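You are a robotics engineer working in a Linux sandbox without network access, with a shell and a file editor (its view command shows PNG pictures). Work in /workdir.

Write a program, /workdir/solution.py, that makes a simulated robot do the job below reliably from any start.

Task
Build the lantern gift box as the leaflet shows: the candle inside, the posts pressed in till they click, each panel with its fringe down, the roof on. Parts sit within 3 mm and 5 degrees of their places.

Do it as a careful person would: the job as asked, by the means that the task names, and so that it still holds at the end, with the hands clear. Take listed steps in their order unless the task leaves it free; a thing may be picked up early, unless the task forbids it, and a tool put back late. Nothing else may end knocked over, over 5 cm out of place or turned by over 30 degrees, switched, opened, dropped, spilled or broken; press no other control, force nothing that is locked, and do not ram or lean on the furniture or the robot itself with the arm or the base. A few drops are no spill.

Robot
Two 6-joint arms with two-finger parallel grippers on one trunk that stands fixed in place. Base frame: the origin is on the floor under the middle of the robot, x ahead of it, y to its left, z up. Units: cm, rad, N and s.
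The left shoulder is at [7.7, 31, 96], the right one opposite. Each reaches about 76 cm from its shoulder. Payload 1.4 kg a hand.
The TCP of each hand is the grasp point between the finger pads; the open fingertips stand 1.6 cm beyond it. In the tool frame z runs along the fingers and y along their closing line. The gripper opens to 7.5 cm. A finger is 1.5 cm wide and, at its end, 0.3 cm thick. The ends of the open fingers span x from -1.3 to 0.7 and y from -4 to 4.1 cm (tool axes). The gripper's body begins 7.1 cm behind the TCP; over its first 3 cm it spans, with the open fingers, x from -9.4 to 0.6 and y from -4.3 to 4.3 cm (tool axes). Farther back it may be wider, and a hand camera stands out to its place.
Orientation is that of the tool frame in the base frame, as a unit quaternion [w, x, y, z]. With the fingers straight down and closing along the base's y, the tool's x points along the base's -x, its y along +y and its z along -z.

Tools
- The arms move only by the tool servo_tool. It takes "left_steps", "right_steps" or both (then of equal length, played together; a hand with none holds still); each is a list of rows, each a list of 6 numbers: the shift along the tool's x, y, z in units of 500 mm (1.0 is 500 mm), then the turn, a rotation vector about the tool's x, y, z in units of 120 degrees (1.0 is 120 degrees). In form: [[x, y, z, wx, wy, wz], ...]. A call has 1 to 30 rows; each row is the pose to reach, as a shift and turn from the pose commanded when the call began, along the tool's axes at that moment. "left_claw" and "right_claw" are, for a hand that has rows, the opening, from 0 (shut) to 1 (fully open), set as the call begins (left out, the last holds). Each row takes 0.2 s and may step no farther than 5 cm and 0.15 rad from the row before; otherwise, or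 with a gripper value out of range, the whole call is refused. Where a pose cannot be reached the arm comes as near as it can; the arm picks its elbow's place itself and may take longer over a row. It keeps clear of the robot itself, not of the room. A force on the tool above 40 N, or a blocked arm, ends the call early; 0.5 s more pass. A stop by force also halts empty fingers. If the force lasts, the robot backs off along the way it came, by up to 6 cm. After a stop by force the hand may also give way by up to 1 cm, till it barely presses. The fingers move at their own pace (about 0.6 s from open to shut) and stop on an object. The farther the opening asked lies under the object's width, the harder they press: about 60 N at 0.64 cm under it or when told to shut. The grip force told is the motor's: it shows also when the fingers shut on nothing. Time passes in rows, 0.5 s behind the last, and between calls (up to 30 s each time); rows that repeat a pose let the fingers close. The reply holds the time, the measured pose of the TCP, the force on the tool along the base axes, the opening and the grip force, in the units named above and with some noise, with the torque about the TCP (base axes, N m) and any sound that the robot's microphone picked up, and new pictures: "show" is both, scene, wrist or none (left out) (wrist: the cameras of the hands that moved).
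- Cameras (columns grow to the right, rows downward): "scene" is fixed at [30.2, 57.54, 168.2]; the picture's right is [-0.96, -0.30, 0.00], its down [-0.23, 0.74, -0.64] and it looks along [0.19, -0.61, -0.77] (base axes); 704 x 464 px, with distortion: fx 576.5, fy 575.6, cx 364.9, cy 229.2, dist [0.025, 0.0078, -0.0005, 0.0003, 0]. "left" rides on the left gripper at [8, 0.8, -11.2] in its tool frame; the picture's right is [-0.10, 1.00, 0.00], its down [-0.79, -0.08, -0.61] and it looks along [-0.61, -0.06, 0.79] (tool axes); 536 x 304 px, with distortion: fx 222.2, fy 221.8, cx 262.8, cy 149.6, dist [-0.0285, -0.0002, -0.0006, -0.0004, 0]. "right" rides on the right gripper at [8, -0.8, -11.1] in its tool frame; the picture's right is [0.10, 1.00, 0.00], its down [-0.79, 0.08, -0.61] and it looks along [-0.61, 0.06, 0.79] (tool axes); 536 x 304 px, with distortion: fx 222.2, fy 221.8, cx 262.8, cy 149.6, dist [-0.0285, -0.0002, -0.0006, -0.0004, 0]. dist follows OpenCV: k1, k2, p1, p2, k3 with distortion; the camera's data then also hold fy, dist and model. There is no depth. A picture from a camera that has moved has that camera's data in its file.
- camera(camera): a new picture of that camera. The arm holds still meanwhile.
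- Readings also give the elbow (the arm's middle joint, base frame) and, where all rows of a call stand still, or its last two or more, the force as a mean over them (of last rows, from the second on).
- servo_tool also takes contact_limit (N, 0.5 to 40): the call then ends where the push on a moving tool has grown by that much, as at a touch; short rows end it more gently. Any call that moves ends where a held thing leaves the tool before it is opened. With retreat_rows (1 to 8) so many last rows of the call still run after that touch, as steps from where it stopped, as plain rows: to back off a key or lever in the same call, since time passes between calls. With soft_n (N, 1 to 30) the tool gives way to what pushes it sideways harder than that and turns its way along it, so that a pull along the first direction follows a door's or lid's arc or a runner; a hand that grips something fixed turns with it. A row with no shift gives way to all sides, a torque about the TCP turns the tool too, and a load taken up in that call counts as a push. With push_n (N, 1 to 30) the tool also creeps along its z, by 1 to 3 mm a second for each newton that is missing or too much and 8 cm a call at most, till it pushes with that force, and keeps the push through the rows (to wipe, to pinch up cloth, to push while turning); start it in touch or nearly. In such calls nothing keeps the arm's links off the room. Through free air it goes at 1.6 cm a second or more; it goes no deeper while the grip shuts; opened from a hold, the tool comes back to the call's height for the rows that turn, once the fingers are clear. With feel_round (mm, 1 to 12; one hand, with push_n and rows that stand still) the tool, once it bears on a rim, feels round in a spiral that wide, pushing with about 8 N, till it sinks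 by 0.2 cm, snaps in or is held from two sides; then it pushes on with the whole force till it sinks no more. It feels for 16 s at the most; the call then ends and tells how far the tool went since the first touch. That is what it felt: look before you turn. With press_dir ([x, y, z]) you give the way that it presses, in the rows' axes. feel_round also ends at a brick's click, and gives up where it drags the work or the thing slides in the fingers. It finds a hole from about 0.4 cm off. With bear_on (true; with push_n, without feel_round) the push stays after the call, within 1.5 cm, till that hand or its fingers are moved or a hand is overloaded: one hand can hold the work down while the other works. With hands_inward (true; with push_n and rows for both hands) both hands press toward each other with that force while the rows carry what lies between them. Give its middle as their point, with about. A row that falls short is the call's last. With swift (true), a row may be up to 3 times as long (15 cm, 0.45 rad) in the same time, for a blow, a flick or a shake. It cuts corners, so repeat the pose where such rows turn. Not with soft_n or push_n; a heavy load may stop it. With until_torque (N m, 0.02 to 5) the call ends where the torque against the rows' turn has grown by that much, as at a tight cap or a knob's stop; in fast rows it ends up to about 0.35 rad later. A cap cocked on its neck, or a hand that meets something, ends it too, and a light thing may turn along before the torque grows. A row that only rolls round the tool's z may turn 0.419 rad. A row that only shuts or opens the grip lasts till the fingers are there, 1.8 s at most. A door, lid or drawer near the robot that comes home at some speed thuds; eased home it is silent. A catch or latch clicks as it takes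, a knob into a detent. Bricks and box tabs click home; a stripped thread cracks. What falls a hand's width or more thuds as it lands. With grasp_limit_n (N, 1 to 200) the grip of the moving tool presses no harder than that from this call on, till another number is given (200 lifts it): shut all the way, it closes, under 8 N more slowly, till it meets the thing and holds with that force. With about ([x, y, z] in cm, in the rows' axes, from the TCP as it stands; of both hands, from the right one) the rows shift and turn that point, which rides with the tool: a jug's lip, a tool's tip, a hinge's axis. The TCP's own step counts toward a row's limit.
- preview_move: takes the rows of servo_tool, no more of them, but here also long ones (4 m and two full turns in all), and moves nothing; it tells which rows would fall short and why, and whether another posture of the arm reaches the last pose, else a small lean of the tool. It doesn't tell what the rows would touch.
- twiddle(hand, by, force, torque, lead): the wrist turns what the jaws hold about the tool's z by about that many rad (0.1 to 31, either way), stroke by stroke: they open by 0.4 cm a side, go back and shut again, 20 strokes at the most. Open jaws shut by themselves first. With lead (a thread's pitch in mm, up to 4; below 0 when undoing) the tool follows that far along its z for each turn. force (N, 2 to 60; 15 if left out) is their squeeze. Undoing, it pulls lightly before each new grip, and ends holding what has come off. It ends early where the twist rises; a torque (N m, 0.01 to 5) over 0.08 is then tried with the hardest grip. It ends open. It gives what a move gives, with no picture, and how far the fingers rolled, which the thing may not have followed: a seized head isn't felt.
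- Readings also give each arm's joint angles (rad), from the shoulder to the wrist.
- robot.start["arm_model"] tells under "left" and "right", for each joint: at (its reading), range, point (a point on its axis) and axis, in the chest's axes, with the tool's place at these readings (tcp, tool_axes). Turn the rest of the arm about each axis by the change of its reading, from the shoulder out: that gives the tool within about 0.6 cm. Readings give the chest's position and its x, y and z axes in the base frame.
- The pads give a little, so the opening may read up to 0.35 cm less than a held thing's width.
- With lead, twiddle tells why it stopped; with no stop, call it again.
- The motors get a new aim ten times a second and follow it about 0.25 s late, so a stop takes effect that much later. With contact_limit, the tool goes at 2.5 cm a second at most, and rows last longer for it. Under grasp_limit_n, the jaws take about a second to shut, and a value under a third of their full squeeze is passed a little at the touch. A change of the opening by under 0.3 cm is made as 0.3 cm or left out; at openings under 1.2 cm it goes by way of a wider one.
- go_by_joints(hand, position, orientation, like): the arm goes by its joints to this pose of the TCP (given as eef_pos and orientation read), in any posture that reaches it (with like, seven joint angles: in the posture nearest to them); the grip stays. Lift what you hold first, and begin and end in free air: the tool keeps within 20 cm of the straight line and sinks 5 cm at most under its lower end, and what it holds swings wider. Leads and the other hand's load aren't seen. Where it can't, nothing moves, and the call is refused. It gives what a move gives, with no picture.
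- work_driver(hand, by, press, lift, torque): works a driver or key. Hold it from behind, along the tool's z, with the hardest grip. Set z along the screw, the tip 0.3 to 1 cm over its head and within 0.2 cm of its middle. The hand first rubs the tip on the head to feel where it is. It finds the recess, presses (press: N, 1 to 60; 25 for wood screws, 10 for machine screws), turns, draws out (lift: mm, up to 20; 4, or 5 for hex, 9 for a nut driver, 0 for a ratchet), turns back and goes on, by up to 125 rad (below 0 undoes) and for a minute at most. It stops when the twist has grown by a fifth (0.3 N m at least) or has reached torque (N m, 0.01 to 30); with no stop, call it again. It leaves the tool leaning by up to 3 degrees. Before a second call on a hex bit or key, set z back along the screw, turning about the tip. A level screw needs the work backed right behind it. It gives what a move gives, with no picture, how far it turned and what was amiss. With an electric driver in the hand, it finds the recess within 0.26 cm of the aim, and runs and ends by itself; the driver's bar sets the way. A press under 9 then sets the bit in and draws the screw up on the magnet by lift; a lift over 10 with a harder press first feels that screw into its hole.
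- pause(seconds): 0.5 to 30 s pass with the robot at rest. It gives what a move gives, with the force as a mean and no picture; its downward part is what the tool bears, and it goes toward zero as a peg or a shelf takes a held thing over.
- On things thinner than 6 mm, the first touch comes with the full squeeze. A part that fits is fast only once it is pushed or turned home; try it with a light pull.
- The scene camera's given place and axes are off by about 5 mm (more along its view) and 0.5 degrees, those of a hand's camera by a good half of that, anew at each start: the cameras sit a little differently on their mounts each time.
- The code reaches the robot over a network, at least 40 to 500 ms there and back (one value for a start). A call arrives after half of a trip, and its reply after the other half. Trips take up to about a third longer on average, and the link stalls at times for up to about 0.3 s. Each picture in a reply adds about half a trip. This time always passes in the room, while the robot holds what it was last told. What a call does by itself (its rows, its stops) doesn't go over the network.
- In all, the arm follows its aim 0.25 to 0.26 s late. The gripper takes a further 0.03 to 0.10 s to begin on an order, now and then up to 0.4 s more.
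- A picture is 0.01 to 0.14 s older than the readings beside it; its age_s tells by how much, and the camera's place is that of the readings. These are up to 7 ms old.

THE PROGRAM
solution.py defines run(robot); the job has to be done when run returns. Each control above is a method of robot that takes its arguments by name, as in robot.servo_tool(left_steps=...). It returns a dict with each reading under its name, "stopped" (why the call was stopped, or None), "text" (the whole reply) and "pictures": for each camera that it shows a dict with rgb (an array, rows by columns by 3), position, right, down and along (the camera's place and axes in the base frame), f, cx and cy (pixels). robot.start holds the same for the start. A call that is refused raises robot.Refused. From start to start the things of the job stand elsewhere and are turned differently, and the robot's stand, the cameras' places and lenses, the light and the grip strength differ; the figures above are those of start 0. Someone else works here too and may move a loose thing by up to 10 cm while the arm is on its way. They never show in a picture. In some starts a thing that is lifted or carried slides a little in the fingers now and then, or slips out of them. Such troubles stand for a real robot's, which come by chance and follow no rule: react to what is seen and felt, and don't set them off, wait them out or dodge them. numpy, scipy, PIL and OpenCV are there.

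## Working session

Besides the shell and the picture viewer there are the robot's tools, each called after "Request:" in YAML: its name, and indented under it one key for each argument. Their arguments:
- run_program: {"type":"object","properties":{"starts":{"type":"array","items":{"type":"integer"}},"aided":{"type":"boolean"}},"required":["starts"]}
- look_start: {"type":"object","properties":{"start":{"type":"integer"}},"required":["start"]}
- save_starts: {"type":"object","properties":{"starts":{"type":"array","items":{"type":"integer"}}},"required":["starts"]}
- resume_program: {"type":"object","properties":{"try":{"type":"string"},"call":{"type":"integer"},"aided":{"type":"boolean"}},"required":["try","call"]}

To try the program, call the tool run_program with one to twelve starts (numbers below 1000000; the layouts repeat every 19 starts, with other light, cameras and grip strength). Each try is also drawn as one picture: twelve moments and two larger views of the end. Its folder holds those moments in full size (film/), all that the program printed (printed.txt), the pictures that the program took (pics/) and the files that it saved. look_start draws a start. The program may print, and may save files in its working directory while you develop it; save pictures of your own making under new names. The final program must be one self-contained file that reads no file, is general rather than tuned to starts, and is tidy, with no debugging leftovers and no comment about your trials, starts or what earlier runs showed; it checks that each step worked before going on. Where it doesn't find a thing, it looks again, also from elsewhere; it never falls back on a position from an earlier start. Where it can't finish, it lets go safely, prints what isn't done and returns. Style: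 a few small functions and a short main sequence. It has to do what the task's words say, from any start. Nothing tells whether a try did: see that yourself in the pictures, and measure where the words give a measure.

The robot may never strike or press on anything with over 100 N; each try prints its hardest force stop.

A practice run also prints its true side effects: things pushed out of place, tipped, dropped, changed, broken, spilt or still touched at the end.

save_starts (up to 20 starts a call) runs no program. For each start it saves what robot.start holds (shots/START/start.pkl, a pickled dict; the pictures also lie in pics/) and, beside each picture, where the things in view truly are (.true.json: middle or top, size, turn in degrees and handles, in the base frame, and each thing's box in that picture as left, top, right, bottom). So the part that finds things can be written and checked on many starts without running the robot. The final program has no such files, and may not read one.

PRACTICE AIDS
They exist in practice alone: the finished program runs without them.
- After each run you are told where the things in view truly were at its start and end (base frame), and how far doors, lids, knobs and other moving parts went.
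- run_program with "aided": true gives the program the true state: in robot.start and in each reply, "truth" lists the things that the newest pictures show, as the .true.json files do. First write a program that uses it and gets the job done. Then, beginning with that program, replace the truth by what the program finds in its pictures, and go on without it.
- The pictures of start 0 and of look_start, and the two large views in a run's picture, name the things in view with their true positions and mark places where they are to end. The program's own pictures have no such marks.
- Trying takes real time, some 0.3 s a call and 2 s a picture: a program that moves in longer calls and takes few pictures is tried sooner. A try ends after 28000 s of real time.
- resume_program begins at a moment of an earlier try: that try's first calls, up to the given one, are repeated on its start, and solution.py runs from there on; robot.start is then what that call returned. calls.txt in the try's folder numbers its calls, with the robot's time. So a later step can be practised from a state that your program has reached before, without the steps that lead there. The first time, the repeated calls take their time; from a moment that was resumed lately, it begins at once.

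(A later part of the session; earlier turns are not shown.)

```bash
cd /workdir; cat src/1_geometry.py src/2_filter.py src/3_vision.py
```

```text
"""Builds the lantern gift box: candle, four posts, four panels, roof.

One Kalman filter holds the places of all things and the errors of both arms and all cameras.
It is fed with the edges of known shapes in the pictures. Units: cm, rad, N.
"""
from collections import namedtuple
from itertools import product

import cv2
import numpy as np
from numpy.linalg import inv, norm
from scipy.spatial import ConvexHull
from scipy.spatial.transform import Rotation

X, Y, Z = np.eye(3)
QUARTER = np.pi / 2
TABLE = 74.0


class Trouble(Exception):
    """A step did not work."""


# ---------------------------------------------------------------- frames

def pose(shift=(0, 0, 0), turn=(0, 0, 0)):
    T = np.eye(4)
    T[:3, :3] = cv2.Rodrigues(np.array(turn, float))[0]
    T[:3, 3] = shift
    return T


def twist(T):
    return np.r_[T[:3, 3], Rotation.from_matrix(T[:3, :3]).as_rotvec()]


def moved(T, points):
    return points @ T[:3, :3].T + T[:3, 3]


def adjoint(T):
    R = T[:3, :3]
    return np.block([[R, np.cross(T[:3, 3], R.T).T], [0 * R, R]])


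def yaw(T):
    return np.arctan2(T[1, 0], T[0, 0])


# ---------------------------------------------------------------- shapes

BLUE, RED, MAROON, DARK, WOOD, GOLD, CREAM, BROWN, WAX, HAND = range(10)
TINT = np.array([[.50, .62, .76], [.70, .10, .14], [.22, .04, .06], [.09, .06, .07], [.68, .55, .36],
                 [.66, .52, .14], [.66, .58, .40], [.30, .18, .11], [.68, .67, .61], [0, 0, 0]])
CORNERS = np.array([(1, 1), (-1, 1), (-1, -1), (1, -1)])


class Solid:
    """The convex body between two rings of corners, with points along its edges."""

    def __init__(self, lower, upper, top, side=None):
        self.corners = np.vstack([lower, upper])
        self.planes = np.unique(ConvexHull(self.corners).equations.round(6), axis=0)
        self.colours = np.where(self.planes[:, 2] > .5, top, top if side is None else side)
        starts = np.vstack([lower, upper, lower])
        spans = np.vstack([np.roll(lower, 1, 0), np.roll(upper, 1, 0), upper]) - starts
        self.outline = np.array([[*(start + span * (i + 1) / (n + 1)), *span / norm(span)]
                                 for start, span in zip(starts, spans)
                                 for n in [int(norm(span) / .33)] for i in range(n)])


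def ring(wide, deep, z, at=(0, 0)):
    return np.c_[CORNERS * (wide, deep) / 2 + at, [z] * 4]


def circle(radius, z):
    angles = np.arange(16) * np.pi / 8
    return np.c_[radius * np.cos(angles), radius * np.sin(angles), [z] * 16]


def box(wide, deep, low, high, *colours, at=(0, 0)):
    return Solid(ring(wide, deep, low, at), ring(wide, deep, high, at), *colours)


def taper(low_width, low, high_width, high, colour):
    return Solid(ring(low_width, low_width, low), ring(high_width, high_width, high), colour)


def drum(radius, low, high, colour):
    return Solid(circle(radius, low), circle(radius, high), colour)


DECK, FLOOR, SOCKET, POST, TENON, PANEL, RIM = 2.4, 1.75, 4.6, 10.0, 1.4, 9.7, .6
WALLS = [((4.1, 12.6), (s * 4.25, 0)) for s in (1, -1)] + [((12.6, 4.1), (0, s * 4.25)) for s in (1, -1)]
SHAPES = {
    'base': [box(13.6, 13.6, 0, .9, DARK), box(4.4, 4.4, .9, FLOOR, GOLD),
             *[box(*size, .9, DECK, RED, MAROON, at=at) for size, at in WALLS],
             *[box(1.2, 1.2, 2.3, DECK + .005, DARK, at=at) for at in CORNERS * SOCKET]],
    'stand': [box(10, 10, 0, 2.2, WOOD)],
    'rack': [box(10, 13.9, 0, 2.4, BROWN)],
    'candle': [drum(2.05, 0, 4, WAX), taper(.6, 4, .3, 5.6, GOLD)],
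    'post': [box(1.8, 1.8, 0, POST - .1, DARK), box(1.03, 1.03, .15 - TENON, 0, WOOD)],
    'panel': [box(8.1, .3, 0, PANEL, WAX, CREAM)],
    'roof': [box(12.4, 12.4, 0, RIM, DARK), box(14, 14, RIM, 1, RED), taper(13, 1, 7, 2, RED),
             taper(7, 2, 1.8, 4.3, RED), drum(1, 4.9, 6.9, GOLD)],
}


# ---------------------------------------------------------------- the filter and what it tracks

class Filter:
    """The errors of all frames, with their covariance."""

    def __init__(self):
        self.x, self.P = np.zeros(0), np.zeros((0, 0))

    def add(self, spread):
        first = len(self.x)
        self.x, self.P = np.pad(self.x, (0, len(spread))), np.pad(self.P, (0, len(spread)))
        self.P[first:, first:] = np.diag(np.square(spread))
        return slice(first, len(self.x))

    def fade(self, slot, keep, spread):
        self.x[slot] *= keep
        self.P[slot] *= keep
        self.P[:, slot] *= keep
        self.P[slot, slot] += (1 - keep ** 2) * np.diag(np.square(spread))


class Thing:
    """A frame that stands in the room or rides on another one."""

    def __init__(self, state, kind, parent=None, local=None, spread=(0,) * 6):
        self.state, self.kind, self.parent, self.local = state, kind, parent, local
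        self.slot = state.add(spread)
        self.solids = SHAPES.get(kind, [])
        self.outline = np.vstack([np.zeros((0, 6))] + [solid.outline for solid in self.solids])
        self.match = None

    def pose(self):
        error = self.state.x[self.slot]
        T = self.local @ pose(error[:3], error[3:])
        return self.parent.pose() @ T if self.parent else T

    def jacobian(self):
        J = self.parent.jacobian() if self.parent else np.zeros((6, len(self.state.x)))
        J[:, self.slot] = adjoint(self.pose())
        return J

    def put(self, parent, local, spread):
        self.parent, self.local = parent, local
        self.state.fade(self.slot, 0, spread)

    def loosen(self, spread, about=None):
        """Admits that the thing may have moved, along its own axes or those of the given frame."""
        A = np.eye(6) if about is None else adjoint(inv(self.pose()) @ about)
        self.state.P[self.slot, self.slot] += A * np.square(spread) @ A.T

    def root(self):
        return self.parent.root() if isinstance(self.parent, Thing) else self


def flat(shift, turn):
    """The spread of something that stays on its support."""
    return (shift, shift, 0, 0, 0, turn)


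def free(shift, turn):
    return (shift,) * 3 + (turn,) * 3


# ---------------------------------------------------------------- seeing

class View:
    """One picture, white-balanced on the table, and what hides things in it."""

    def __init__(self, picture, camera, blinds):
        self.camera, self.blinds = camera, blinds
        self.focal = np.array([picture['f'], picture.get('fy', picture['f'])])
        self.centre = np.array([picture['cx'], picture['cy']])
        self.lens = np.array(picture.get('dist', np.zeros(5)), float)
        image = picture['rgb'].astype(np.float32) / 255
        r, g, b = cv2.split(cv2.blur(image, (5, 5)))
        table = (b > 1.15 * r) & (b < 2.2 * r) & (g > r) & (b > g) & (b > .25)
        if table.mean() > .02:
            image *= TINT[BLUE] / np.median(image[table], 0)
        self.image, self.linear, self.soft = image, image ** 2.2, cv2.GaussianBlur(image, (0, 0), 1.2)
        self.size = np.array(image.shape[1::-1])

    def project(self, points):
        local = moved(inv(self.camera.pose()), points)
        x = local[..., :2] / np.maximum(local[..., 2:], .1)
        r2 = np.minimum((x * x).sum(-1, keepdims=True), 4)
        k1, k2, p1, p2 = self.lens[:4]
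        x = x * (1 + k1 * r2 + k2 * r2 * r2 + 2 * (p1 * x[..., 1:] + p2 * x[..., :1])) + r2 * [p2, p1]
        return x * self.focal + self.centre

    def rays(self, pixels):
        x = cv2.undistortPoints(((pixels - self.centre) / self.focal).reshape(-1, 1, 2), np.eye(3), self.lens)
        rays = np.c_[x[:, 0], np.ones(len(x))] @ self.camera.pose()[:3, :3].T
        return rays / norm(rays, axis=1, keepdims=True)

    def shows(self, pixels):
        return ((pixels > 4) & (pixels < self.size - 5)).all(-1)


def sample(image, pixels):
    grid = pixels.reshape(len(pixels), -1, 2).astype(np.float32)
    colours = cv2.remap(image, grid, None, cv2.INTER_LINEAR, borderMode=cv2.BORDER_REPLICATE)
    return colours.reshape(pixels.shape[:-1] + image.shape[2:])


def cast(eye, rays, bodies):
    """Distance and colour of what each ray meets first."""
    depth, colour = np.full(len(rays), 1e3), np.full(len(rays), BLUE)
    for solids, T in bodies:
        origin, local = moved(inv(T), eye), rays @ T[:3, :3]
        for solid in solids:
            middle = solid.corners.mean(0)
            beside = norm(middle - origin) ** 2 - (local @ (middle - origin)) ** 2
            near = np.flatnonzero(beside < np.square(solid.corners - middle).sum(1).max())
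            slope = solid.planes[:, :3] @ local[near].T + 1e-12
            reach = -(solid.planes @ np.r_[origin, 1])[:, None] / slope
            entries = np.where(slope < 0, reach, -1e3)
            entry, leave = entries.max(0), np.where(slope > 0, reach, 1e3).min(0)
            hit = (entry > 0) & (entry < leave) & (entry < depth[near])
            depth[near[hit]], colour[near[hit]] = entry[hit], solid.colours[entries.argmax(0)[hit]]
    return depth, colour


class Edges:
    """The points of a thing's outline that should show a change of colour in a view."""

    def __init__(self, view, thing, bodies):
        self.view, self.thing = view, thing
        T, eye = thing.pose(), view.camera.pose()[:3, 3]
        points = moved(T, thing.outline[:, :3])
        pixels = view.project(points)
        along = view.project(points + .01 * thing.outline[:, 3:] @ T[:3, :3].T) - pixels
        normal = along[:, ::-1] * (1, -1) / (norm(along, axis=1, keepdims=True) + 1e-12)
        index = np.flatnonzero(view.shows(pixels))
        sides, self.sure = np.zeros((0, 4), int), np.zeros(0, bool)
        if len(index):
            rays = view.rays(pixels[index, None] + normal[index, None] * np.c_[[-1.8, -.15, .15, 1.8]])
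            depth, sides = (a.reshape(-1, 4) for a in cast(eye, rays, bodies))
            good = ((sides[:, 0] == sides[:, 1]) & (sides[:, 2] == sides[:, 3]) & (sides[:, 1] != sides[:, 2])
                    & (sides != HAND).all(1) & (depth[:, 1:3].min(1) > norm(points[index] - eye, axis=1) - .4))
            ground = eye + rays[::4] * (eye[2] - TABLE) / np.maximum(-rays[::4, 2:], 1e-3)
            self.sure = ((sides != BLUE).all(1) | ((ground[:, 0] < 76) & (abs(ground[:, 1]) < 62)))[good]
            index, sides = index[good], sides[good]
        step = TINT[sides[:, 2]] - TINT[sides[:, 1]]
        self.index, self.normal, self.step = index, normal[index], step / norm(step, axis=1, keepdims=True)

    def locate(self):
        """The points' pixels, and how these move with the errors in the filter."""
        points = moved(self.thing.pose(), self.thing.outline[self.index, :3])
        pixels, *nudged = self.view.project(points + np.vstack([0 * X, X, Y, Z])[:, None] * 1e-3)
        slope = np.stack([(other - pixels) * 1e3 for other in nudged], 2)
        by_twist = np.concatenate([slope, np.cross(points[:, None], slope)], 2)
        return pixels, by_twist @ (self.thing.jacobian() - self.view.camera.jacobian())

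    def measure(self, pixels, reach):
        """How far off the nearest fitting edge in the picture lies, and how clear it is."""
        def profile(image, offsets):
            line = pixels[:, None] + self.normal[:, None] * offsets[..., None]
            return sum(sample(image, line + k * self.normal[:, None, ::-1] * (1, -1)) for k in (-1, 0, 1)) / 3

        offsets = np.arange(-reach - 1.5, reach + 1.6, .5)
        colours = profile(self.view.image, offsets)
        change = colours[:, 4:] - colours[:, :-4]
        rise = np.maximum((change * self.step[:, None]).sum(2), 0) ** 2 / (norm(change, axis=2) + 1e-6)
        peaks = rise[:, 1:-1] * (rise[:, 1:-1] >= rise[:, :-2]) * (rise[:, 1:-1] > rise[:, 2:])
        best = (np.sqrt(peaks) * np.exp(-(offsets[3:-3] / reach) ** 2)).argmax(1)
        off, clear = offsets[3:-3][best], np.clip((peaks[np.arange(len(best)), best] - .03) / .08, 0, 1)
        offsets = np.arange(-3.5, 3.6, .5)
        around = offsets - np.c_[[-.5, 0, .5]]
        for _ in range(2):
            change = around * np.exp(-around ** 2 / 1.3) @ profile(self.view.linear, off[:, None] + offsets)
            left, middle, right = (change * change[:, 1:2]).sum(2).T
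            off = off + np.clip((right - left) / 4 / np.maximum(2 * middle - left - right, 1e-9), -.6, .6)
        return off, clear


def best_guess(state, edges):
    """Tries many errors that the filter allows and returns the one that lays the edges best."""
    pixels, J = (np.concatenate(parts) for parts in zip(*[e.locate() for e in edges]))
    normal, step = np.vstack([e.normal for e in edges]), np.vstack([e.step for e in edges])
    some = np.linspace(0, len(pixels) - 1, 160).astype(int)
    pixels, J, normal, step = pixels[some], J[some], normal[some], step[some]
    across = np.einsum('ni,nik->nk', normal, J)
    variance, modes = np.linalg.eigh(across @ state.P @ across.T)
    wide = variance > len(some)
    if not wide.any():
        return 0
    basis = state.P @ across.T @ modes[:, wide] / np.sqrt(variance[wide])
    size = np.sqrt(variance[wide] / len(some))
    random, soft = np.random.default_rng(0), edges[0].view.soft
    tries = random.normal(size=(int(min(3000, 100 * size.prod())), len(size))) * 1.4
    for _ in range(3):
        at = pixels + (J @ basis @ tries.T).transpose(2, 0, 1)
        rise = ((sample(soft, at + 1.5 * normal) - sample(soft, at - 1.5 * normal)) * step).sum(2)
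        best = tries[np.argsort(.002 * np.square(tries).sum(1) - rise.clip(-.1, .15).mean(1))[:10]]
        tries = np.vstack([best, best.repeat(25, 0) + random.normal(size=(250, len(size))) * 1.5 / size])
    return basis @ best[0]


def fit(view, group, things):
    """Moves the filter so that the group's edges lie on the picture's. Returns the share that do."""
    state = group[0].state
    start = state.x.copy()

    def visible():
        bodies = view.blinds + [(thing.solids, thing.pose()) for thing in things]
        return [e for e in (Edges(view, thing, bodies) for thing in group) if len(e.index)]

    edges = visible()
    if sum(len(e.index) for e in edges) < 15:
        return None
    state.x += best_guess(state, edges)
    for reach in (4, 3, 2, 2):
        edges = visible() or edges if reach > 2 else edges
        weight, pull, hits = np.zeros_like(state.P), 0, []
        for e in edges:
            pixels, J = e.locate()
            off, clear = e.measure(pixels, reach)
            J = np.einsum('ni,nik->nk', e.normal, J)
            weighted = J.T * clear / (1 + (off / (.25 * reach)) ** 2)
            weight, pull = weight + weighted @ J, pull + weighted @ off
            hits.append(((abs(off) < 1) & (clear > .3))[e.sure])
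        after = np.linalg.solve(np.eye(len(start)) + state.P @ weight, state.P)
        state.x = start + after @ (pull + weight @ (state.x - start))
    state.P = (after + after.T) / 2
    for e, hit in zip(edges, hits):
        e.thing.match = hit.mean() if len(hit) >= 10 else None
    hits = np.concatenate(hits)
    return hits.mean() if len(hits) >= 15 else None
```

```bash
cd /workdir; cat src/4_arm.py src/5_bench.py
```

```text
# ---------------------------------------------------------------- arms

LINKS = [(0, 0, 0), (2, 0, 0), (0, 0, 26.4), (-6, 0, 24.5), (0, 0, 7.4), (0, 0, 0)]
AXES = np.array([Z, Y, Y, Y, -X, Z])
TCP, HAND_MIDDLE = pose((4.4, 0, 16.63)), (-4.4, 0, -12)
LOWEST, HIGHEST = np.array([-2.4, -1.4, .4, -1.53, -1.53, -2.05]), np.array([2.4, 2.05, 3.05, 1.53, 1.53, 2.05])
STIFFNESS = np.array([80, 80, 80, 10, 10, 10]) * 100
WOBBLE = free(.1, .003)
RUN_UP = np.array([.02, -.02, -.02, .04, -.03, .03])
ROW_UNITS = np.repeat([50, 2 * np.pi / 3], 3)


def frames(q):
    """The frames of the six joints and of the tool, from the arm's foot."""
    chain = [np.eye(4)]
    for link, axis, angle in zip(LINKS, AXES, q):
        chain.append(chain[-1] @ pose(link, axis * angle))
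    return np.array(chain[1:] + [chain[-1] @ TCP])


def angles(T):
    wrist = (T @ inv(TCP))[:3, 3]
    swing = np.arctan2(wrist[1], wrist[0])
    R = pose(turn=-swing * Z)[:3, :3] @ T[:3, :3]
    side, pitch = np.arcsin(R[1, 2].clip(-1, 1)), np.arctan2(R[0, 2], -R[2, 2])
    out = norm(wrist[:2]) - LINKS[1][0] - LINKS[4][2] * np.sin(pitch)
    up = wrist[2] + LINKS[4][2] * np.cos(pitch)
    upper, fore = norm(LINKS[2]), norm(LINKS[3])
    bend = np.arccos(np.clip((out ** 2 + up ** 2 - upper ** 2 - fore ** 2) / (2 * upper * fore), -1, 1))
    shoulder = np.arctan2(out, up) - np.arctan2(fore * np.sin(bend), upper + fore * np.cos(bend))
    elbow = bend + np.arctan2(-LINKS[3][0], LINKS[3][2])
    return np.array([swing, shoulder, elbow, np.pi - pitch - shoulder - elbow, side, np.arctan2(R[1, 0], R[1, 1])])


def levers(q, point):
    """How a point of the tool frame moves with each joint."""
    chain = frames(q)
    axes = np.einsum('nij,nj->ni', chain[:6, :3, :3], AXES)
    return np.cross(axes, moved(chain[6], np.array(point)) - chain[:6, :3, 3])


def leeway(q):
    return min((q - LOWEST).min(), (HIGHEST - q).min())


def between(a, b, step):
    """Motor angles from a to b, so close that the tool goes at most a step from one to the next."""
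    change = twist(inv(frames(a)[6]) @ frames(b)[6])
    if norm(change[:3]) < step and norm(change[3:]) < .035 * step + .01 and abs(b - a).max() < .2:
        return [b]
    return between(a, (a + b) / 2, step) + between((a + b) / 2, b, step)


def pointing(heading, lean):
    """The tool with its fingers down, leaning so that they point toward the heading."""
    return pose(turn=heading * Z) @ pose(turn=(np.pi - lean) * Y)


def raised(T, height):
    return pose(height * Z) @ T


def camera_pose(picture):
    T = pose(picture['position'])
    T[:3, :3] = Rotation.from_matrix(np.c_[picture['right'], picture['down'], picture['along']]).as_matrix()
    return T


def hand_solids(opening, margin):
    """Fingers, body, wrist and camera in the tool frame."""
    def finger(side, z, far, thick):
        middle = ((.7 + far) / 2, side * (opening + thick) / 2)
        return ring(.7 - far + 2 * margin, thick + 2 * margin, z, middle)

    fingers = [Solid(finger(side, -7.1, -7, 2.2), finger(side, 1.6 + margin, -.75, .3), HAND) for side in (1, -1)]
    return fingers + [box(10 + 2 * margin, max(10, opening + 5), -10, margin - 7.1, HAND, at=(-4.4, 0)),
                      box(8, 8, -26, -10, HAND, at=(-4.4, 0))]


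class Arm:
    """An arm whose true pose follows from its motor angles and the errors in the filter."""

    def __init__(self, robot, state, side):
        self.robot, self.state, self.side = robot, state, side
        self.foot = pose(np.add(robot.start['chest position'], (6, 30 if side == 'left' else -30, 0)))
        self.slot = state.add((.03,) * 3 + (.06,) * 3 + (3e-4,) * 6 + free(1, .01) + WOBBLE)
        self.q = np.zeros(6)
        self.read(robot.start)
        self.command, self.lag, self.load = self.q, np.zeros(6), None
        mount = inv(self.foot @ frames(self.q)[6]) @ camera_pose(robot.start['pictures'][side])
        self.camera = Thing(state, 'camera', self, mount, free(.25, .005))

    def read(self, reply):
        w, *vector = reply[self.side + '_orientation']
        q = angles(inv(self.foot) @ pose(reply[self.side + '_eef_pos'], Rotation.from_quat([*vector, w]).as_rotvec()))
        self.state.fade(slice(self.slot.stop - 6, self.slot.stop), np.exp(-norm(q - self.q) / .7), WOBBLE)
        self.q, self.opening = q, reply[self.side + '_width']

    def errors(self, q):
        """What the joints, the foot and the tool are off by near these motor angles."""
        offset, flex, foot, tool = self.state.x[self.slot].reshape(4, 6)
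        return offset + flex * levers(q, HAND_MIDDLE)[:, 2], self.foot @ pose(foot[:3], foot[3:]), pose(tool[:3], tool[3:])

    def pose(self, q=None):
        q = self.q if q is None else q
        joints, foot, tool = self.errors(q)
        return foot @ frames(q + joints)[6] @ tool

    def solve(self, T):
        joints, foot, tool = self.errors(angles(inv(self.foot) @ T))
        return angles(inv(foot) @ T @ inv(tool)) - joints

    def jacobian(self):
        offset, flex, foot, tool = np.arange(self.slot.start, self.slot.stop).reshape(4, 6)
        joints, base, _ = self.errors(self.q)
        J = np.zeros((6, len(self.state.x)))
        J[:, offset] = np.transpose([adjoint(T)[:, 3:] @ axis for T, axis in zip(base @ frames(self.q + joints), AXES)])
        J[:, flex] = J[:, offset] * levers(self.q, HAND_MIDDLE)[:, 2]
        J[:, foot], J[:, tool] = adjoint(base), adjoint(self.pose())
        return J

    def follow(self, path, step=3.5, **options):
        """Moves through these motor angles. Returns why it stopped early, if it did."""
        commands = [self.command]
        for q in path:
            commands += between(commands[-1], np.clip(q + self.lag, LOWEST, HIGHEST), step)
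        self.heard = ''
        for first in range(1, len(commands), 30):
            part, back = commands[first:first + 30], inv(frames(self.command)[6])
            rows = [(twist(back @ frames(q)[6]) / ROW_UNITS).tolist() for q in part]
            reply = self.robot.servo_tool(**{self.side + '_steps': rows}, **options)
            self.read(reply)
            self.heard += reply['text']
            if reply['stopped'] or 'reach' in reply['text']:
                self.command = self.q + self.lag
                return reply['stopped'] or 'out of reach'
            self.command = part[-1]
        return None

    def line(self, T, step=1.5, **options):
        start = self.pose(self.command - self.lag)
        change = twist(inv(start) @ T)
        count = int(norm(change[:3]) / 1.2) + 1
        path = [self.solve(start @ pose(*(change * (i + 1) / count).reshape(2, 3))) for i in range(count)]
        return self.follow(path, step, **options)

    def held(self):
        return inv(self.pose()) @ self.load.pose() if self.load else np.eye(4)

    def miss(self, T):
        """How far the foot of the load, or the empty grip, is from where it would be with the tool at T."""
        points = self.load.solids[0].corners if self.load else np.array([4 * Y, -4 * Y])
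        points = moved(self.held(), points[points[:, 2] == 0])
        return norm((moved(T, points) - moved(self.pose(), points)) * (1, 1, .4), axis=1).max()

    def settle(self, T, within):
        """Comes to rest with every joint arriving from the same side, so that friction always acts alike."""
        q = self.solve(T)
        for gain in (1, .7, .5, .5):
            stopped = self.follow([q + RUN_UP * share for share in (1, 1, .6, .3, .1, 0, 0)])
            if stopped:
                raise Trouble(stopped)
            self.lag = np.clip(self.lag + gain * (q - self.q), -.08, .08)
            if self.miss(T) < within:
                break

    def grip(self, opening, force=200):
        self.follow([self.command - self.lag], **{self.side + '_claw': opening / 7.5}, grasp_limit_n=force)

    def push(self, forces):
        """Pushes with the foot of the load, by aiming beyond what it touches with the springy joints."""
        give = np.array(forces) @ levers(self.q, self.held()[:3, 3]).T / STIFFNESS
        return self.follow(self.q + give)


# ---------------------------------------------------------------- the workbench: looking and moving about

UPRIGHT = free(.04, .006)
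SLIDE = (.6, .1, .6, .03, .15, .04)
HAND_CAMERA = box(6, 5, -15, -9, HAND, at=(8.5, 0))


class Bench:
    """Both arms and all things on the table."""

    def __init__(self, robot):
        self.robot, self.state = robot, Filter()
        self.arms = [Arm(robot, self.state, side) for side in ('left', 'right')]
        self.camera = Thing(self.state, 'camera', None, camera_pose(robot.start['pictures']['scene']), free(.5, .009))
        self.base, self.stand, self.rack, self.roof, self.candle = self.loose = [
            Thing(self.state, kind) for kind in ('base', 'stand', 'rack', 'roof', 'candle')]
        self.posts = [Thing(self.state, 'post', self.stand, pose((*at, 2.2)), UPRIGHT) for at in CORNERS * 2.8]
        self.panels = [Thing(self.state, 'panel', self.rack, pose((0, at, .8)), UPRIGHT) for at in (-5.55, -1.85, 1.85, 5.55)]

    def things(self):
        return [thing for thing in self.loose + self.posts + self.panels if thing.root().local is not None]

    def group(self, root):
        return [thing for thing in self.things() if thing.root() is root]

    def follow(self, view, root):
        """Fits a thing and all that rides on it to the view, first as if it had kept still."""
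        x, P = self.state.x.copy(), self.state.P.copy()
        for stir, good in ((.04, .65), (1, .6)):
            if root.parent:
                root.loosen(stir * np.array(SLIDE), root.parent.pose())
            else:
                root.loosen(flat(stir * .6, stir * .06))
            root.seen = fit(view, self.group(root), self.things())
            if root.seen is not None and root.seen > good:
                return
            self.state.x, self.state.P = x.copy(), P.copy()
            if root.seen is None:
                return

    def look(self, arm=None):
        """Takes a picture and corrects all that it shows."""
        name = arm.side if arm else 'scene'
        if arm:
            reply = self.robot.servo_tool(**{name + '_steps': [[0] * 6]}, show='wrist')
            arm.read(reply)
        else:
            reply = self.robot.camera(camera=name)
        blinds = [(hand_solids(each.opening, .4), each.pose()) for each in self.arms]
        view = View(reply['pictures'][name], arm.camera if arm else self.camera, blinds)
        for thing in self.things():
            thing.match = None
        for root in [thing for thing in self.things() if thing.root() is thing]:
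            self.follow(view, root)
        return view

    def room(self, points, ignore=()):
        """How far these points are from the table and from all things on it."""
        gaps = [points[:, 2].min() - TABLE + 1]
        for thing in self.things():
            if thing not in ignore and not isinstance(thing.root().parent, Arm):
                local = moved(inv(thing.pose()), points)
                local = local[norm(local, axis=1) < 16]
                gaps += [(local @ s.planes[:, :3].T + s.planes[:, 3]).max(1).min() for s in thing.solids if len(local)]
        return min(gaps)

    def climb(self, arm, T, level):
        """Motor angles that take the tool straight up to a level, leaning where it would else not reach."""
        path, foot = [arm.solve(T)], arm.load.local[:3, 3] if arm.load else 0 * Z
        while T[2, 3] < level:
            T = raised(T, 1.5)
            for _ in range(12):
                if leeway(arm.solve(T)) > .04:
                    break
                pivot = pose(moved(T, foot))
                outward = np.cross(pivot[:3, 3] - arm.foot[:3, 3], Z)
                T = pivot @ pose(turn=.04 * outward / norm(outward)) @ inv(pivot) @ T
            else:
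                break
            path.append(arm.solve(T))
        return path

    def travel(self, arm, goal):
        """Goes up, across and down to the goal, no higher than it takes to clear everything."""
        start, points, routes = arm.pose(), hand_points(arm.opening), []
        if arm.load:
            points = np.vstack([points, moved(arm.held(), arm.load.outline[::2, :3])])
        for level in np.arange(min(start[2, 3], goal[2, 3]), 108, 2):
            up, down = self.climb(arm, start, level), self.climb(arm, goal, level)[::-1]
            gap = min(self.room(moved(arm.pose(q), points)) for q in [up[-1]] + between(up[-1], down[0], 3))
            routes.append((gap, up[2::2] + [up[-1], down[0]] + down[1:]))
            if gap > 2:
                break
        stopped = arm.follow(max(routes, key=lambda route: route[0])[1])
        if stopped:
            raise Trouble(stopped)

    def park(self, arm):
        outward = .95 * np.sign(arm.foot[1, 3])
        self.travel(arm, arm.foot @ pose(turn=outward * Z) @ pose((27, 0, 4)) @ pointing(0, .35))

    def align(self, arm, goal, within):
        """Settles at a goal that depends on what is seen, till what is seen agrees."""
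        for _ in range(4):
            arm.settle(goal(), .8 * within)
            self.look(arm)
            if arm.miss(goal()) < within:
                break


def hand_points(opening):
    return np.vstack([solid.outline[::4, :3] for solid in hand_solids(opening, 0) + [HAND_CAMERA]])
```

```bash
cd /workdir; cat src/6_job.py; cat e_full.py; cat dbg.py; cat mk.sh show.sh
```

```text
# ---------------------------------------------------------------- taking and putting

Way = namedtuple('Way', 'grip headings symmetry opening width squeeze approach sinks')
WAYS = {
    'base': Way(FLOOR, 4, 4, 6, 4.1, 200, 2.2, 0),
    'candle': Way(3.2, 12, 12, 6.5, 4.1, 25, 5, DECK - FLOOR),
    'post': Way(POST - 3.5, 4, 4, 3.8, 1.8, 200, 6.3, TENON),
    'panel': Way(PANEL - 1.5, 2, 2, 2, .3, 200, 4.3, POST),
    'roof': Way(6, 12, 4, 4.5, 2, 200, 4, RIM),
}
Plan = namedtuple('Plan', 'cost arm part grasp seat')


def turns(count):
    return [pose(turn=2 * np.pi * k / count * Z) for k in range(count)]


def grasps(kind):
    """Tool poses in the part's frame, with their lean."""
    way = WAYS[kind]
    for turn, lean in product(turns(way.headings), np.radians(range(5, 62, 5))):
        if kind == 'base':
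            for side in (4.25, -4.25):
                yield lean, turn @ pose((0, side, way.grip)) @ pointing(0, lean) @ pose((-.5 * np.sin(lean), 0, -1.6))
        else:
            yield lean, turn @ pose(way.grip * Z) @ pointing(0, lean)


def strain(arm, T, rise):
    """How awkward it is to work between this pose and so much above it."""
    postures = [arm.solve(T), arm.solve(raised(T, rise))]
    spare = min(map(leeway, postures))
    if spare < .03:
        return np.inf
    return 2 * max(0, .15 - spare) + max(0, .95 - min(q[2] for q in postures)) + .05 * abs(postures[0][5])


def plan(bench, parts, seats):
    """The easiest way to take one of the parts to one of the seats, which are poses in the room."""
    way, options = WAYS[parts[0].kind], []
    for arm, part, (lean, grasp) in product(bench.arms, parts, grasps(parts[0].kind)):
        cost = abs(lean - .17) + strain(arm, part.pose() @ grasp, min(way.approach, 4))
        for seat, turn in product(seats, turns(way.symmetry)) if cost < np.inf else ():
            options.append(Plan(cost + strain(arm, seat @ turn @ grasp, way.sinks + 1.5), arm, part, grasp, seat @ turn))
    best, points = Plan(np.inf, *[None] * 4), hand_points(way.opening)
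    for option in sorted(options, key=lambda option: option.cost):
        if option.cost >= best.cost:
            break
        gap = min(bench.room(moved(T @ option.grasp, points), [option.part]) for T in (option.part.pose(), option.seat))
        cost = option.cost + .3 * max(0, 1.2 - gap)
        if gap > .1 and cost < best.cost:
            best = option._replace(cost=cost)
    return best if best.arm else None


def take(bench, arm, part, grasp):
    way = WAYS[part.kind]

    def above():
        return raised(part.pose() @ grasp, way.approach)

    arm.grip(way.opening)
    bench.travel(arm, raised(above(), 1.5))
    bench.look(arm)
    bench.align(arm, above, .2)
    arm.line(raised(part.pose() @ grasp, -1 if part.kind == 'base' else 0))
    bench.look(arm)
    if part.kind == 'base':
        arm.line(arm.pose())
    off = twist(inv(arm.pose()) @ part.pose() @ grasp)
    arm.grip(0, way.squeeze)
    say('  took', part.kind, arm.opening, off * [1, 1, 1, 57, 57, 57])
    if abs(arm.opening - way.width + .1) > .3 or arm.opening < .1:
        raise Trouble('missed the ' + part.kind)
    part.put(arm, pose(off[:3] * (1, 0, 1), off[3:] * Y) @ inv(grasp), free(0, 0))
    part.loosen(.2 * np.array(SLIDE), arm.pose())
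    arm.load = part
    arm.line(raised(part.pose() @ grasp, 2.5), step=1)


def let_go(bench, arm, parent, place, spread):
    part, way = arm.load, WAYS[arm.load.kind]
    arm.grip(way.opening)
    part.put(parent, place, spread)
    arm.load = None
    arm.line(raised(arm.pose(), way.approach + 1.5))


def set_in(bench, arm, seat):
    """Sets the load into a seat that is given in the base's frame."""
    part, way = arm.load, WAYS[arm.load.kind]

    def tool(height):
        return raised(bench.base.pose() @ seat @ inv(arm.held()), height)

    def height():
        return (part.pose() - bench.base.pose() @ seat)[2, 3]

    bench.travel(arm, tool(way.sinks + 2))
    bench.look(arm)
    for _ in range(5):
        bench.align(arm, lambda: tool(way.sinks + .4), .08)
        say('  hover', twist(inv(bench.base.pose() @ seat) @ part.pose()) * [1, 1, 1, 57, 57, 57])
        arm.line(tool(max(way.sinks - 1.5, -.6)), step=.4)
        say('  down', twist(inv(bench.base.pose() @ seat) @ part.pose()) * [1, 1, 1, 57, 57, 57], arm.heard.count('click'))
        bench.look(arm)
        say('  down', twist(inv(bench.base.pose() @ seat) @ part.pose()) * [1, 1, 1, 57, 57, 57])
        if height() < way.sinks - .35:
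            break
        arm.line(tool(way.sinks + 1))
    if part.kind == 'panel':
        arm.line(tool(-.4))
        say('  bottom', twist(inv(bench.base.pose() @ seat) @ part.pose()) * [1, 1, 1, 57, 57, 57])
    if part.kind == 'post':
        for force in (10, 17, 25, 33):
            arm.press(arm.held()[:3, 3], force)
            say('  press', force, twist(inv(bench.base.pose() @ seat) @ part.pose()) * [1, 1, 1, 57, 57, 57], 'click' in arm.heard)
            if 'click' in arm.heard:
                break
    bench.look(arm)
    let_go(bench, arm, bench.base, seat, free(.1, .015))
    bench.look(arm)
    say('  left at', bench.state.x[part.slot] * [1, 1, 1, 57, 57, 57], part.match)
    tell(bench, 'base', part.kind)

def run(robot):
    b=Bench(robot);place_by_truth(b);L,R=b.arms
    for a in b.arms: b.park(a)
    b.look()
    for a in b.arms:
        s=np.sign(a.foot[1,3])
        for x,y,h,th in((30,30,-.3,.35),(32,16,-.9,.3),(36,12,.1,.4)):
            b.travel(a,pose((x,y*s,98))@pointing(h*s,th));b.look(a)
        b.park(a)
    last=None
    def go(parts,seats):
        nonlocal last
        p=plan(b,parts,seats);say('PLAN',p.part.kind,p.arm.side,p.cost,np.degrees(np.arccos(-p.grasp[2,2])),p.part.pose()[:2,3],p.seat[:2,3])
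        if last and last is not p.arm:b.park(last)
        last=p.arm;return p
    p=go([b.base],[pose((35,0,74))]);a=p.arm;take(b,a,p.part,p.grasp);b.look(a)
    b.travel(a,raised(p.seat@inv(a.held()),2.5));a.settle(raised(p.seat@inv(a.held()),1),.3);a.line(raised(p.seat@inv(a.held()),-1));T=b.base.pose()
    let_go(b,a,None,pose((*T[:2,3],74),Z*yaw(T)),flat(.4,.04));b.look(a)
    def fill(parts,seats):
        parts=list(parts)
        for s in seats:
            p=go(parts,[b.base.pose()@s]);seat=inv(b.base.pose())@p.seat;parts.remove(p.part)
            take(b,p.arm,p.part,p.grasp);set_in(b,p.arm,seat)
    fill([b.candle],[pose(FLOOR*Z)])
    fill(b.posts,sorted([pose((*c*SOCKET,DECK)) for c in CORNERS],key=lambda s:-norm((b.base.pose()@s-R.foot)[:2,3])))
    fill(b.panels,[t@pose((0,SOCKET,DECK)) for t in turns(4)])
    fill([b.roof],[pose((DECK+POST-RIM)*Z)])
    b.park(last);b.look()
    for a in b.arms:
        s=np.sign(a.foot[1,3]);b.travel(a,pose((30,15*s,95))@pointing(-1.2*s,.35));b.look(a);b.park(a)


# ================= development only
import pickle, time, traceback
np.set_printoptions(precision=2, suppress=True, linewidth=200)
OUT = open('out.txt', 'w'); CALLS = []
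def say(*a): OUT.write(' '.join(f'{x:.2f}' if isinstance(x, float) else str(x) for x in a) + '\n'); OUT.flush()
NAMES = dict(base='lantern base', stand='lantern post', rack='lantern panel', roof='lantern roof', candle='battery candle')
class Spy:
    def __init__(s, robot):
        s.r, s.start, s.Refused, s.truth = robot, robot.start, robot.Refused, {}; CALLS.append(('start', {}, robot.start)); s.note(robot.start)
    def note(s, r):
        T = r.get('truth') or []
        if isinstance(T, dict): T = T.get('things', [])
        for n in set(t['name'] for t in T): s.truth[n] = [t for t in T if t['name'] == n]
    def __getattr__(s, name):
        def call(**k):
            r = getattr(s.r, name)(**k); CALLS.append((name, k, r)); s.note(r)
            extra = {a: b for a, b in r.items() if not (a in ('stopped', 'text', 'clock', 'truth', 'pictures') or a.startswith(('left', 'right', 'chest')))}
            extra.pop('taken', 0)
            if r['stopped'] or extra: say('   !', len(CALLS) - 1, r['stopped'], extra)
            return r
        return call
def overlay(v, things, fx=1.5):
    im = cv2.resize(np.clip(v.image[..., ::-1] * 255, 0, 255).astype(np.uint8), None, fx=fx, fy=fx, interpolation=cv2.INTER_CUBIC)
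    bodies = v.blinds + [(t.solids, t.pose()) for t in things]
    for t in things:
        e = Edges(v, t, bodies)
        if not len(e.index): continue
        u, _ = e.locate(); off, cl = e.measure(u, 2)
        for a, ok in zip(u, (abs(off) < 1) & (cl > .3)): cv2.circle(im, tuple((((a + .5) * fx - .5) * 16).astype(int)), 11, (0, 255, 0) if ok else (255, 0, 255), -1, cv2.LINE_AA, 4)
    return im
SHOTS = []; SNAPS = {}
def nodes(b): return b.arms + [b.camera] + [a.camera for a in b.arms] + b.loose + b.posts + b.panels
def freeze(b):
    N = nodes(b); ix = lambda t: None if t is None else N.index(t)
    return dict(x=b.state.x, P=b.state.P, things=[(ix(t.parent), t.local) for t in N[2:]], arms=[(a.q, a.command, a.lag, a.opening, ix(a.load)) for a in b.arms])
def thaw(robot, folder, n):
    C, _, S = pickle.load(open(f'/workdir/runs/{folder}/log.pkl', 'rb')); d = pickle.loads(S[n]); now = robot.start
    robot.start = C[0][2]; b = Bench(robot); robot.start = now; N = nodes(b); get = lambda i: None if i is None else N[i]
    b.state.x, b.state.P = d['x'], d['P']
    for t, (p, l) in zip(N[2:], d['things']): t.parent, t.local = get(p), l
    for a, (q, c, l, o, i) in zip(b.arms, d['arms']): a.q, a.command, a.lag, a.opening, a.load = q, c, l, o, get(i)
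    return b
_look = Bench.look
def look(self, arm=None, *a, **k):
    v = _look(self, arm, *a, **k); n = len(CALLS) - 1
    cv2.imwrite(f'o{n:03d}.jpg', overlay(v, self.things()))
    SHOTS.append((n, v.camera.pose(), v.blinds and [(e.opening, e.pose()) for e in self.arms], [(t.kind, t.pose(), self.things().index(t.root()), isinstance(t.parent, Arm)) for t in self.things()]))
    r = self.robot
    for o in [self] + self.arms: o.robot = None
    SNAPS[n] = pickle.dumps(freeze(self))
    for o in [self] + self.arms: o.robot = r
    say('  look', n, arm.side[0] if arm else 's', ' '.join(f'{t.kind[:2]}{t.seen:.2f}' for t in self.things() if t.root() is t and getattr(t, 'seen', None) is not None),
        *(['held', twist(arm.held() @ inv(arm.load.local)) * [1, 1, 1, 57, 57, 57]] if arm and arm.load else []))
    return v
Bench.look = look
_settle = Arm.settle
def settle(self, T, *a, **k):
    s = _settle(self, T, *a, **k); say('  settle', len(CALLS) - 1, self.miss(T)); return s
Arm.settle = settle
def place_by_truth(b):
    for t in b.loose:
        L = b.robot.truth.get(NAMES[t.kind])
        if L: c = np.mean([a['centre'] for a in L], 0); t.put(None, pose([c[0], c[1], 74], Z * np.radians(L[0]['yaw'])), flat(.5, .03))
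def tell(b, *kinds):
    for k in kinds:
        say('   true', k, [(t['centre'], t['yaw'], t['tilt']) for t in b.robot.truth.get(NAMES.get(k, 'lantern ' + k), [])])
_run = run
def run(robot):
    try: _run(Spy(robot))
    except Exception: say(traceback.format_exc()); raise
    finally:
        say('calls', len(CALLS), 'clock', CALLS[-1][2].get('clock'), 'cpu', time.process_time())
        pickle.dump((CALLS, SHOTS, SNAPS), open('log.pkl', 'wb'))
#!/bin/bash
# mk.sh [experiment.py] : builds solution.py with the debug wrapper; mk.sh final : without
cd /workdir
if [ "$1" = final ]; then cat src/*.py > solution.py; else cat src/*.py $1 dbg.py > solution.py; fi
#!/bin/bash
# last run's out.txt
cat $(ls -d /workdir/runs/*start${1:-*} | tail -1)/out.txt
```

```bash
cd /workdir; cat e.py; ls runs; ./show.sh 10 | head -120
```

```text
def run(robot):
    b=thaw(robot,'011_start10',203);a=b.arms[1];part=a.load;rng=np.random.default_rng(1)
    for e in b.arms: b.state.x[e.slot][6:12]*=-1;b.state.P[e.slot.start+6:e.slot.start+12]*=-1;b.state.P[:,e.slot.start+6:e.slot.start+12]*=-1
    seat=min([pose((SOCKET*c[0],SOCKET*c[1],DECK))@t for c in CORNERS for t in turns(4)],key=lambda s:norm(twist(inv(b.base.pose()@s)@part.pose())*[1,1,1,5,5,5]))
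    tool=lambda x,y,h:b.base.pose()@seat@pose((x,y,h))@inv(a.held())
    rel=lambda:twist(inv(b.base.pose()@seat)@part.pose())*[1,1,1,57,57,57]
    for i in range(20):
        t=rng.random()*6.28;r=.12+.1*rng.random();x,y=r*np.cos(t)-.03,r*np.sin(t)-.1
        a.settle(tool(x,y,1.9),.15)
        if i%7==0: b.look(a)
        a.line(tool(x,y,1.0),step=.4);s=rel()
        if s[2]>1.15:
            fv,fl=((4,2),(2.5,1.5),(7,2.5))[i%3]
            a.push([(0,0,-fv)]+[(fl*np.cos(t),fl*np.sin(t),-fv) for t in np.arange(10)*np.pi/4]+[(0,0,-fv)]);say('rock',fv,fl,s[:3]+[.03,.1,0],'->',rel()+[.03,.1,0,0,0,0])
        else: say('in',s[:3]+[.03,.1,0])
        a.line(tool(x,y,2.4))
002_start0
003_start0
004_start0
004_start10
004_start3
005_start0
006_start4
007_start0
008_start10
008_start3
009_start10
010_start0
010_start10
010_start4
011_start10
012_start10
013_start10
  settle 1 0.12
  look 2 r ba0.82 st0.75 ra0.89 po0.97 held [-0.04  0.   -0.05 -0.28 -0.09  0.18]
rock 4 2 [-0.28 -0.01  1.49] -> [-0.08 -0.08  0.97  0.41 -0.22 -0.21]
  settle 6 0.08
rock 2.50 1.50 [0.21 0.17 1.45] -> [ 0.68  0.34  1.46  1.   -0.84  0.16]
  settle 10 0.09
rock 7 2.50 [-0.06  0.15  1.39] -> [-0.89 -0.9   0.23 -1.7   2.09  0.65]
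  settle 15 0.14
rock 4 2 [ 0.11 -0.15  1.44] -> [ 0.49  0.1   1.45  0.85 -0.29 -0.14]
  settle 19 0.06
rock 2.50 1.50 [-0.05 -0.05  1.44] -> [ 0.19  0.22  1.46  0.94 -0.27  0.19]
  settle 23 0.06
rock 7 2.50 [-0.03 -0.19  1.44] -> [ 0.32 -0.18  1.41 -0.19 -0.62  0.29]
  settle 27 0.08
rock 4 2 [-0.08  0.26  1.43] -> [ 0.18  0.37  1.43  0.16 -0.43  0.08]
  settle 31 0.11
  look 32 r ba0.90 st0.78 ra0.87 po0.83 held [-0.04  0.   -0.04 -0.24 -0.01  0.16]
rock 2.50 1.50 [0.46 0.73 1.43] -> [ 0.9   0.89  1.43  1.33 -1.67 -0.26]
  settle 38 0.07
rock 7 2.50 [0.12 0.16 1.37] -> [-0.53 -0.72  0.16 -1.53  1.26  0.31]
  settle 42 0.06
rock 4 2 [0.04 0.26 1.43] -> [ 0.94  0.62  1.41  1.16 -1.45  0.36]
  settle 46 0.05
rock 2.50 1.50 [-0.15 -0.19  1.39] -> [ 0.28  0.18  1.43  0.44 -0.04  0.22]
  settle 50 0.10
rock 7 2.50 [-0.15  0.06  1.39] -> [ 1.04  0.26  1.4   0.61 -1.41 -0.37]
  settle 55 0.03
rock 4 2 [ 0.24 -0.01  1.65] -> [ 1.28  0.28  1.66  0.67 -1.78  0.38]
  settle 60 0.15
rock 2.50 1.50 [-0.05  0.04  1.61] -> [ 0.75  0.69  1.65  1.44 -0.87  0.22]
  settle 65 0.08
  look 66 r ba0.86 st0.74 ra0.91 po0.82 held [-0.03 -0.   -0.03 -0.19  0.13  0.1 ]
rock 7 2.50 [0.47 0.49 1.65] -> [ 0.41  0.46  1.62  0.69 -0.4  -0.05]
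  settle 70 0.15
in [-0.05 -0.02  0.99]
  settle 73 0.11
in [-0.04 -0.1   1.14]
  settle 76 0.10
in [-0.04 -0.08  1.06]
  settle 79 0.14
rock 4 2 [ 0.14 -0.04  1.61] -> [ 0.85  0.44  1.61  0.86 -0.9   0.07]
  settle 83 0.14
rock 2.50 1.50 [0.02 0.1  1.54] -> [-0.19 -0.    1.04  0.38 -0.01  0.56]
calls 87 clock 564.80 cpu 2.60
```

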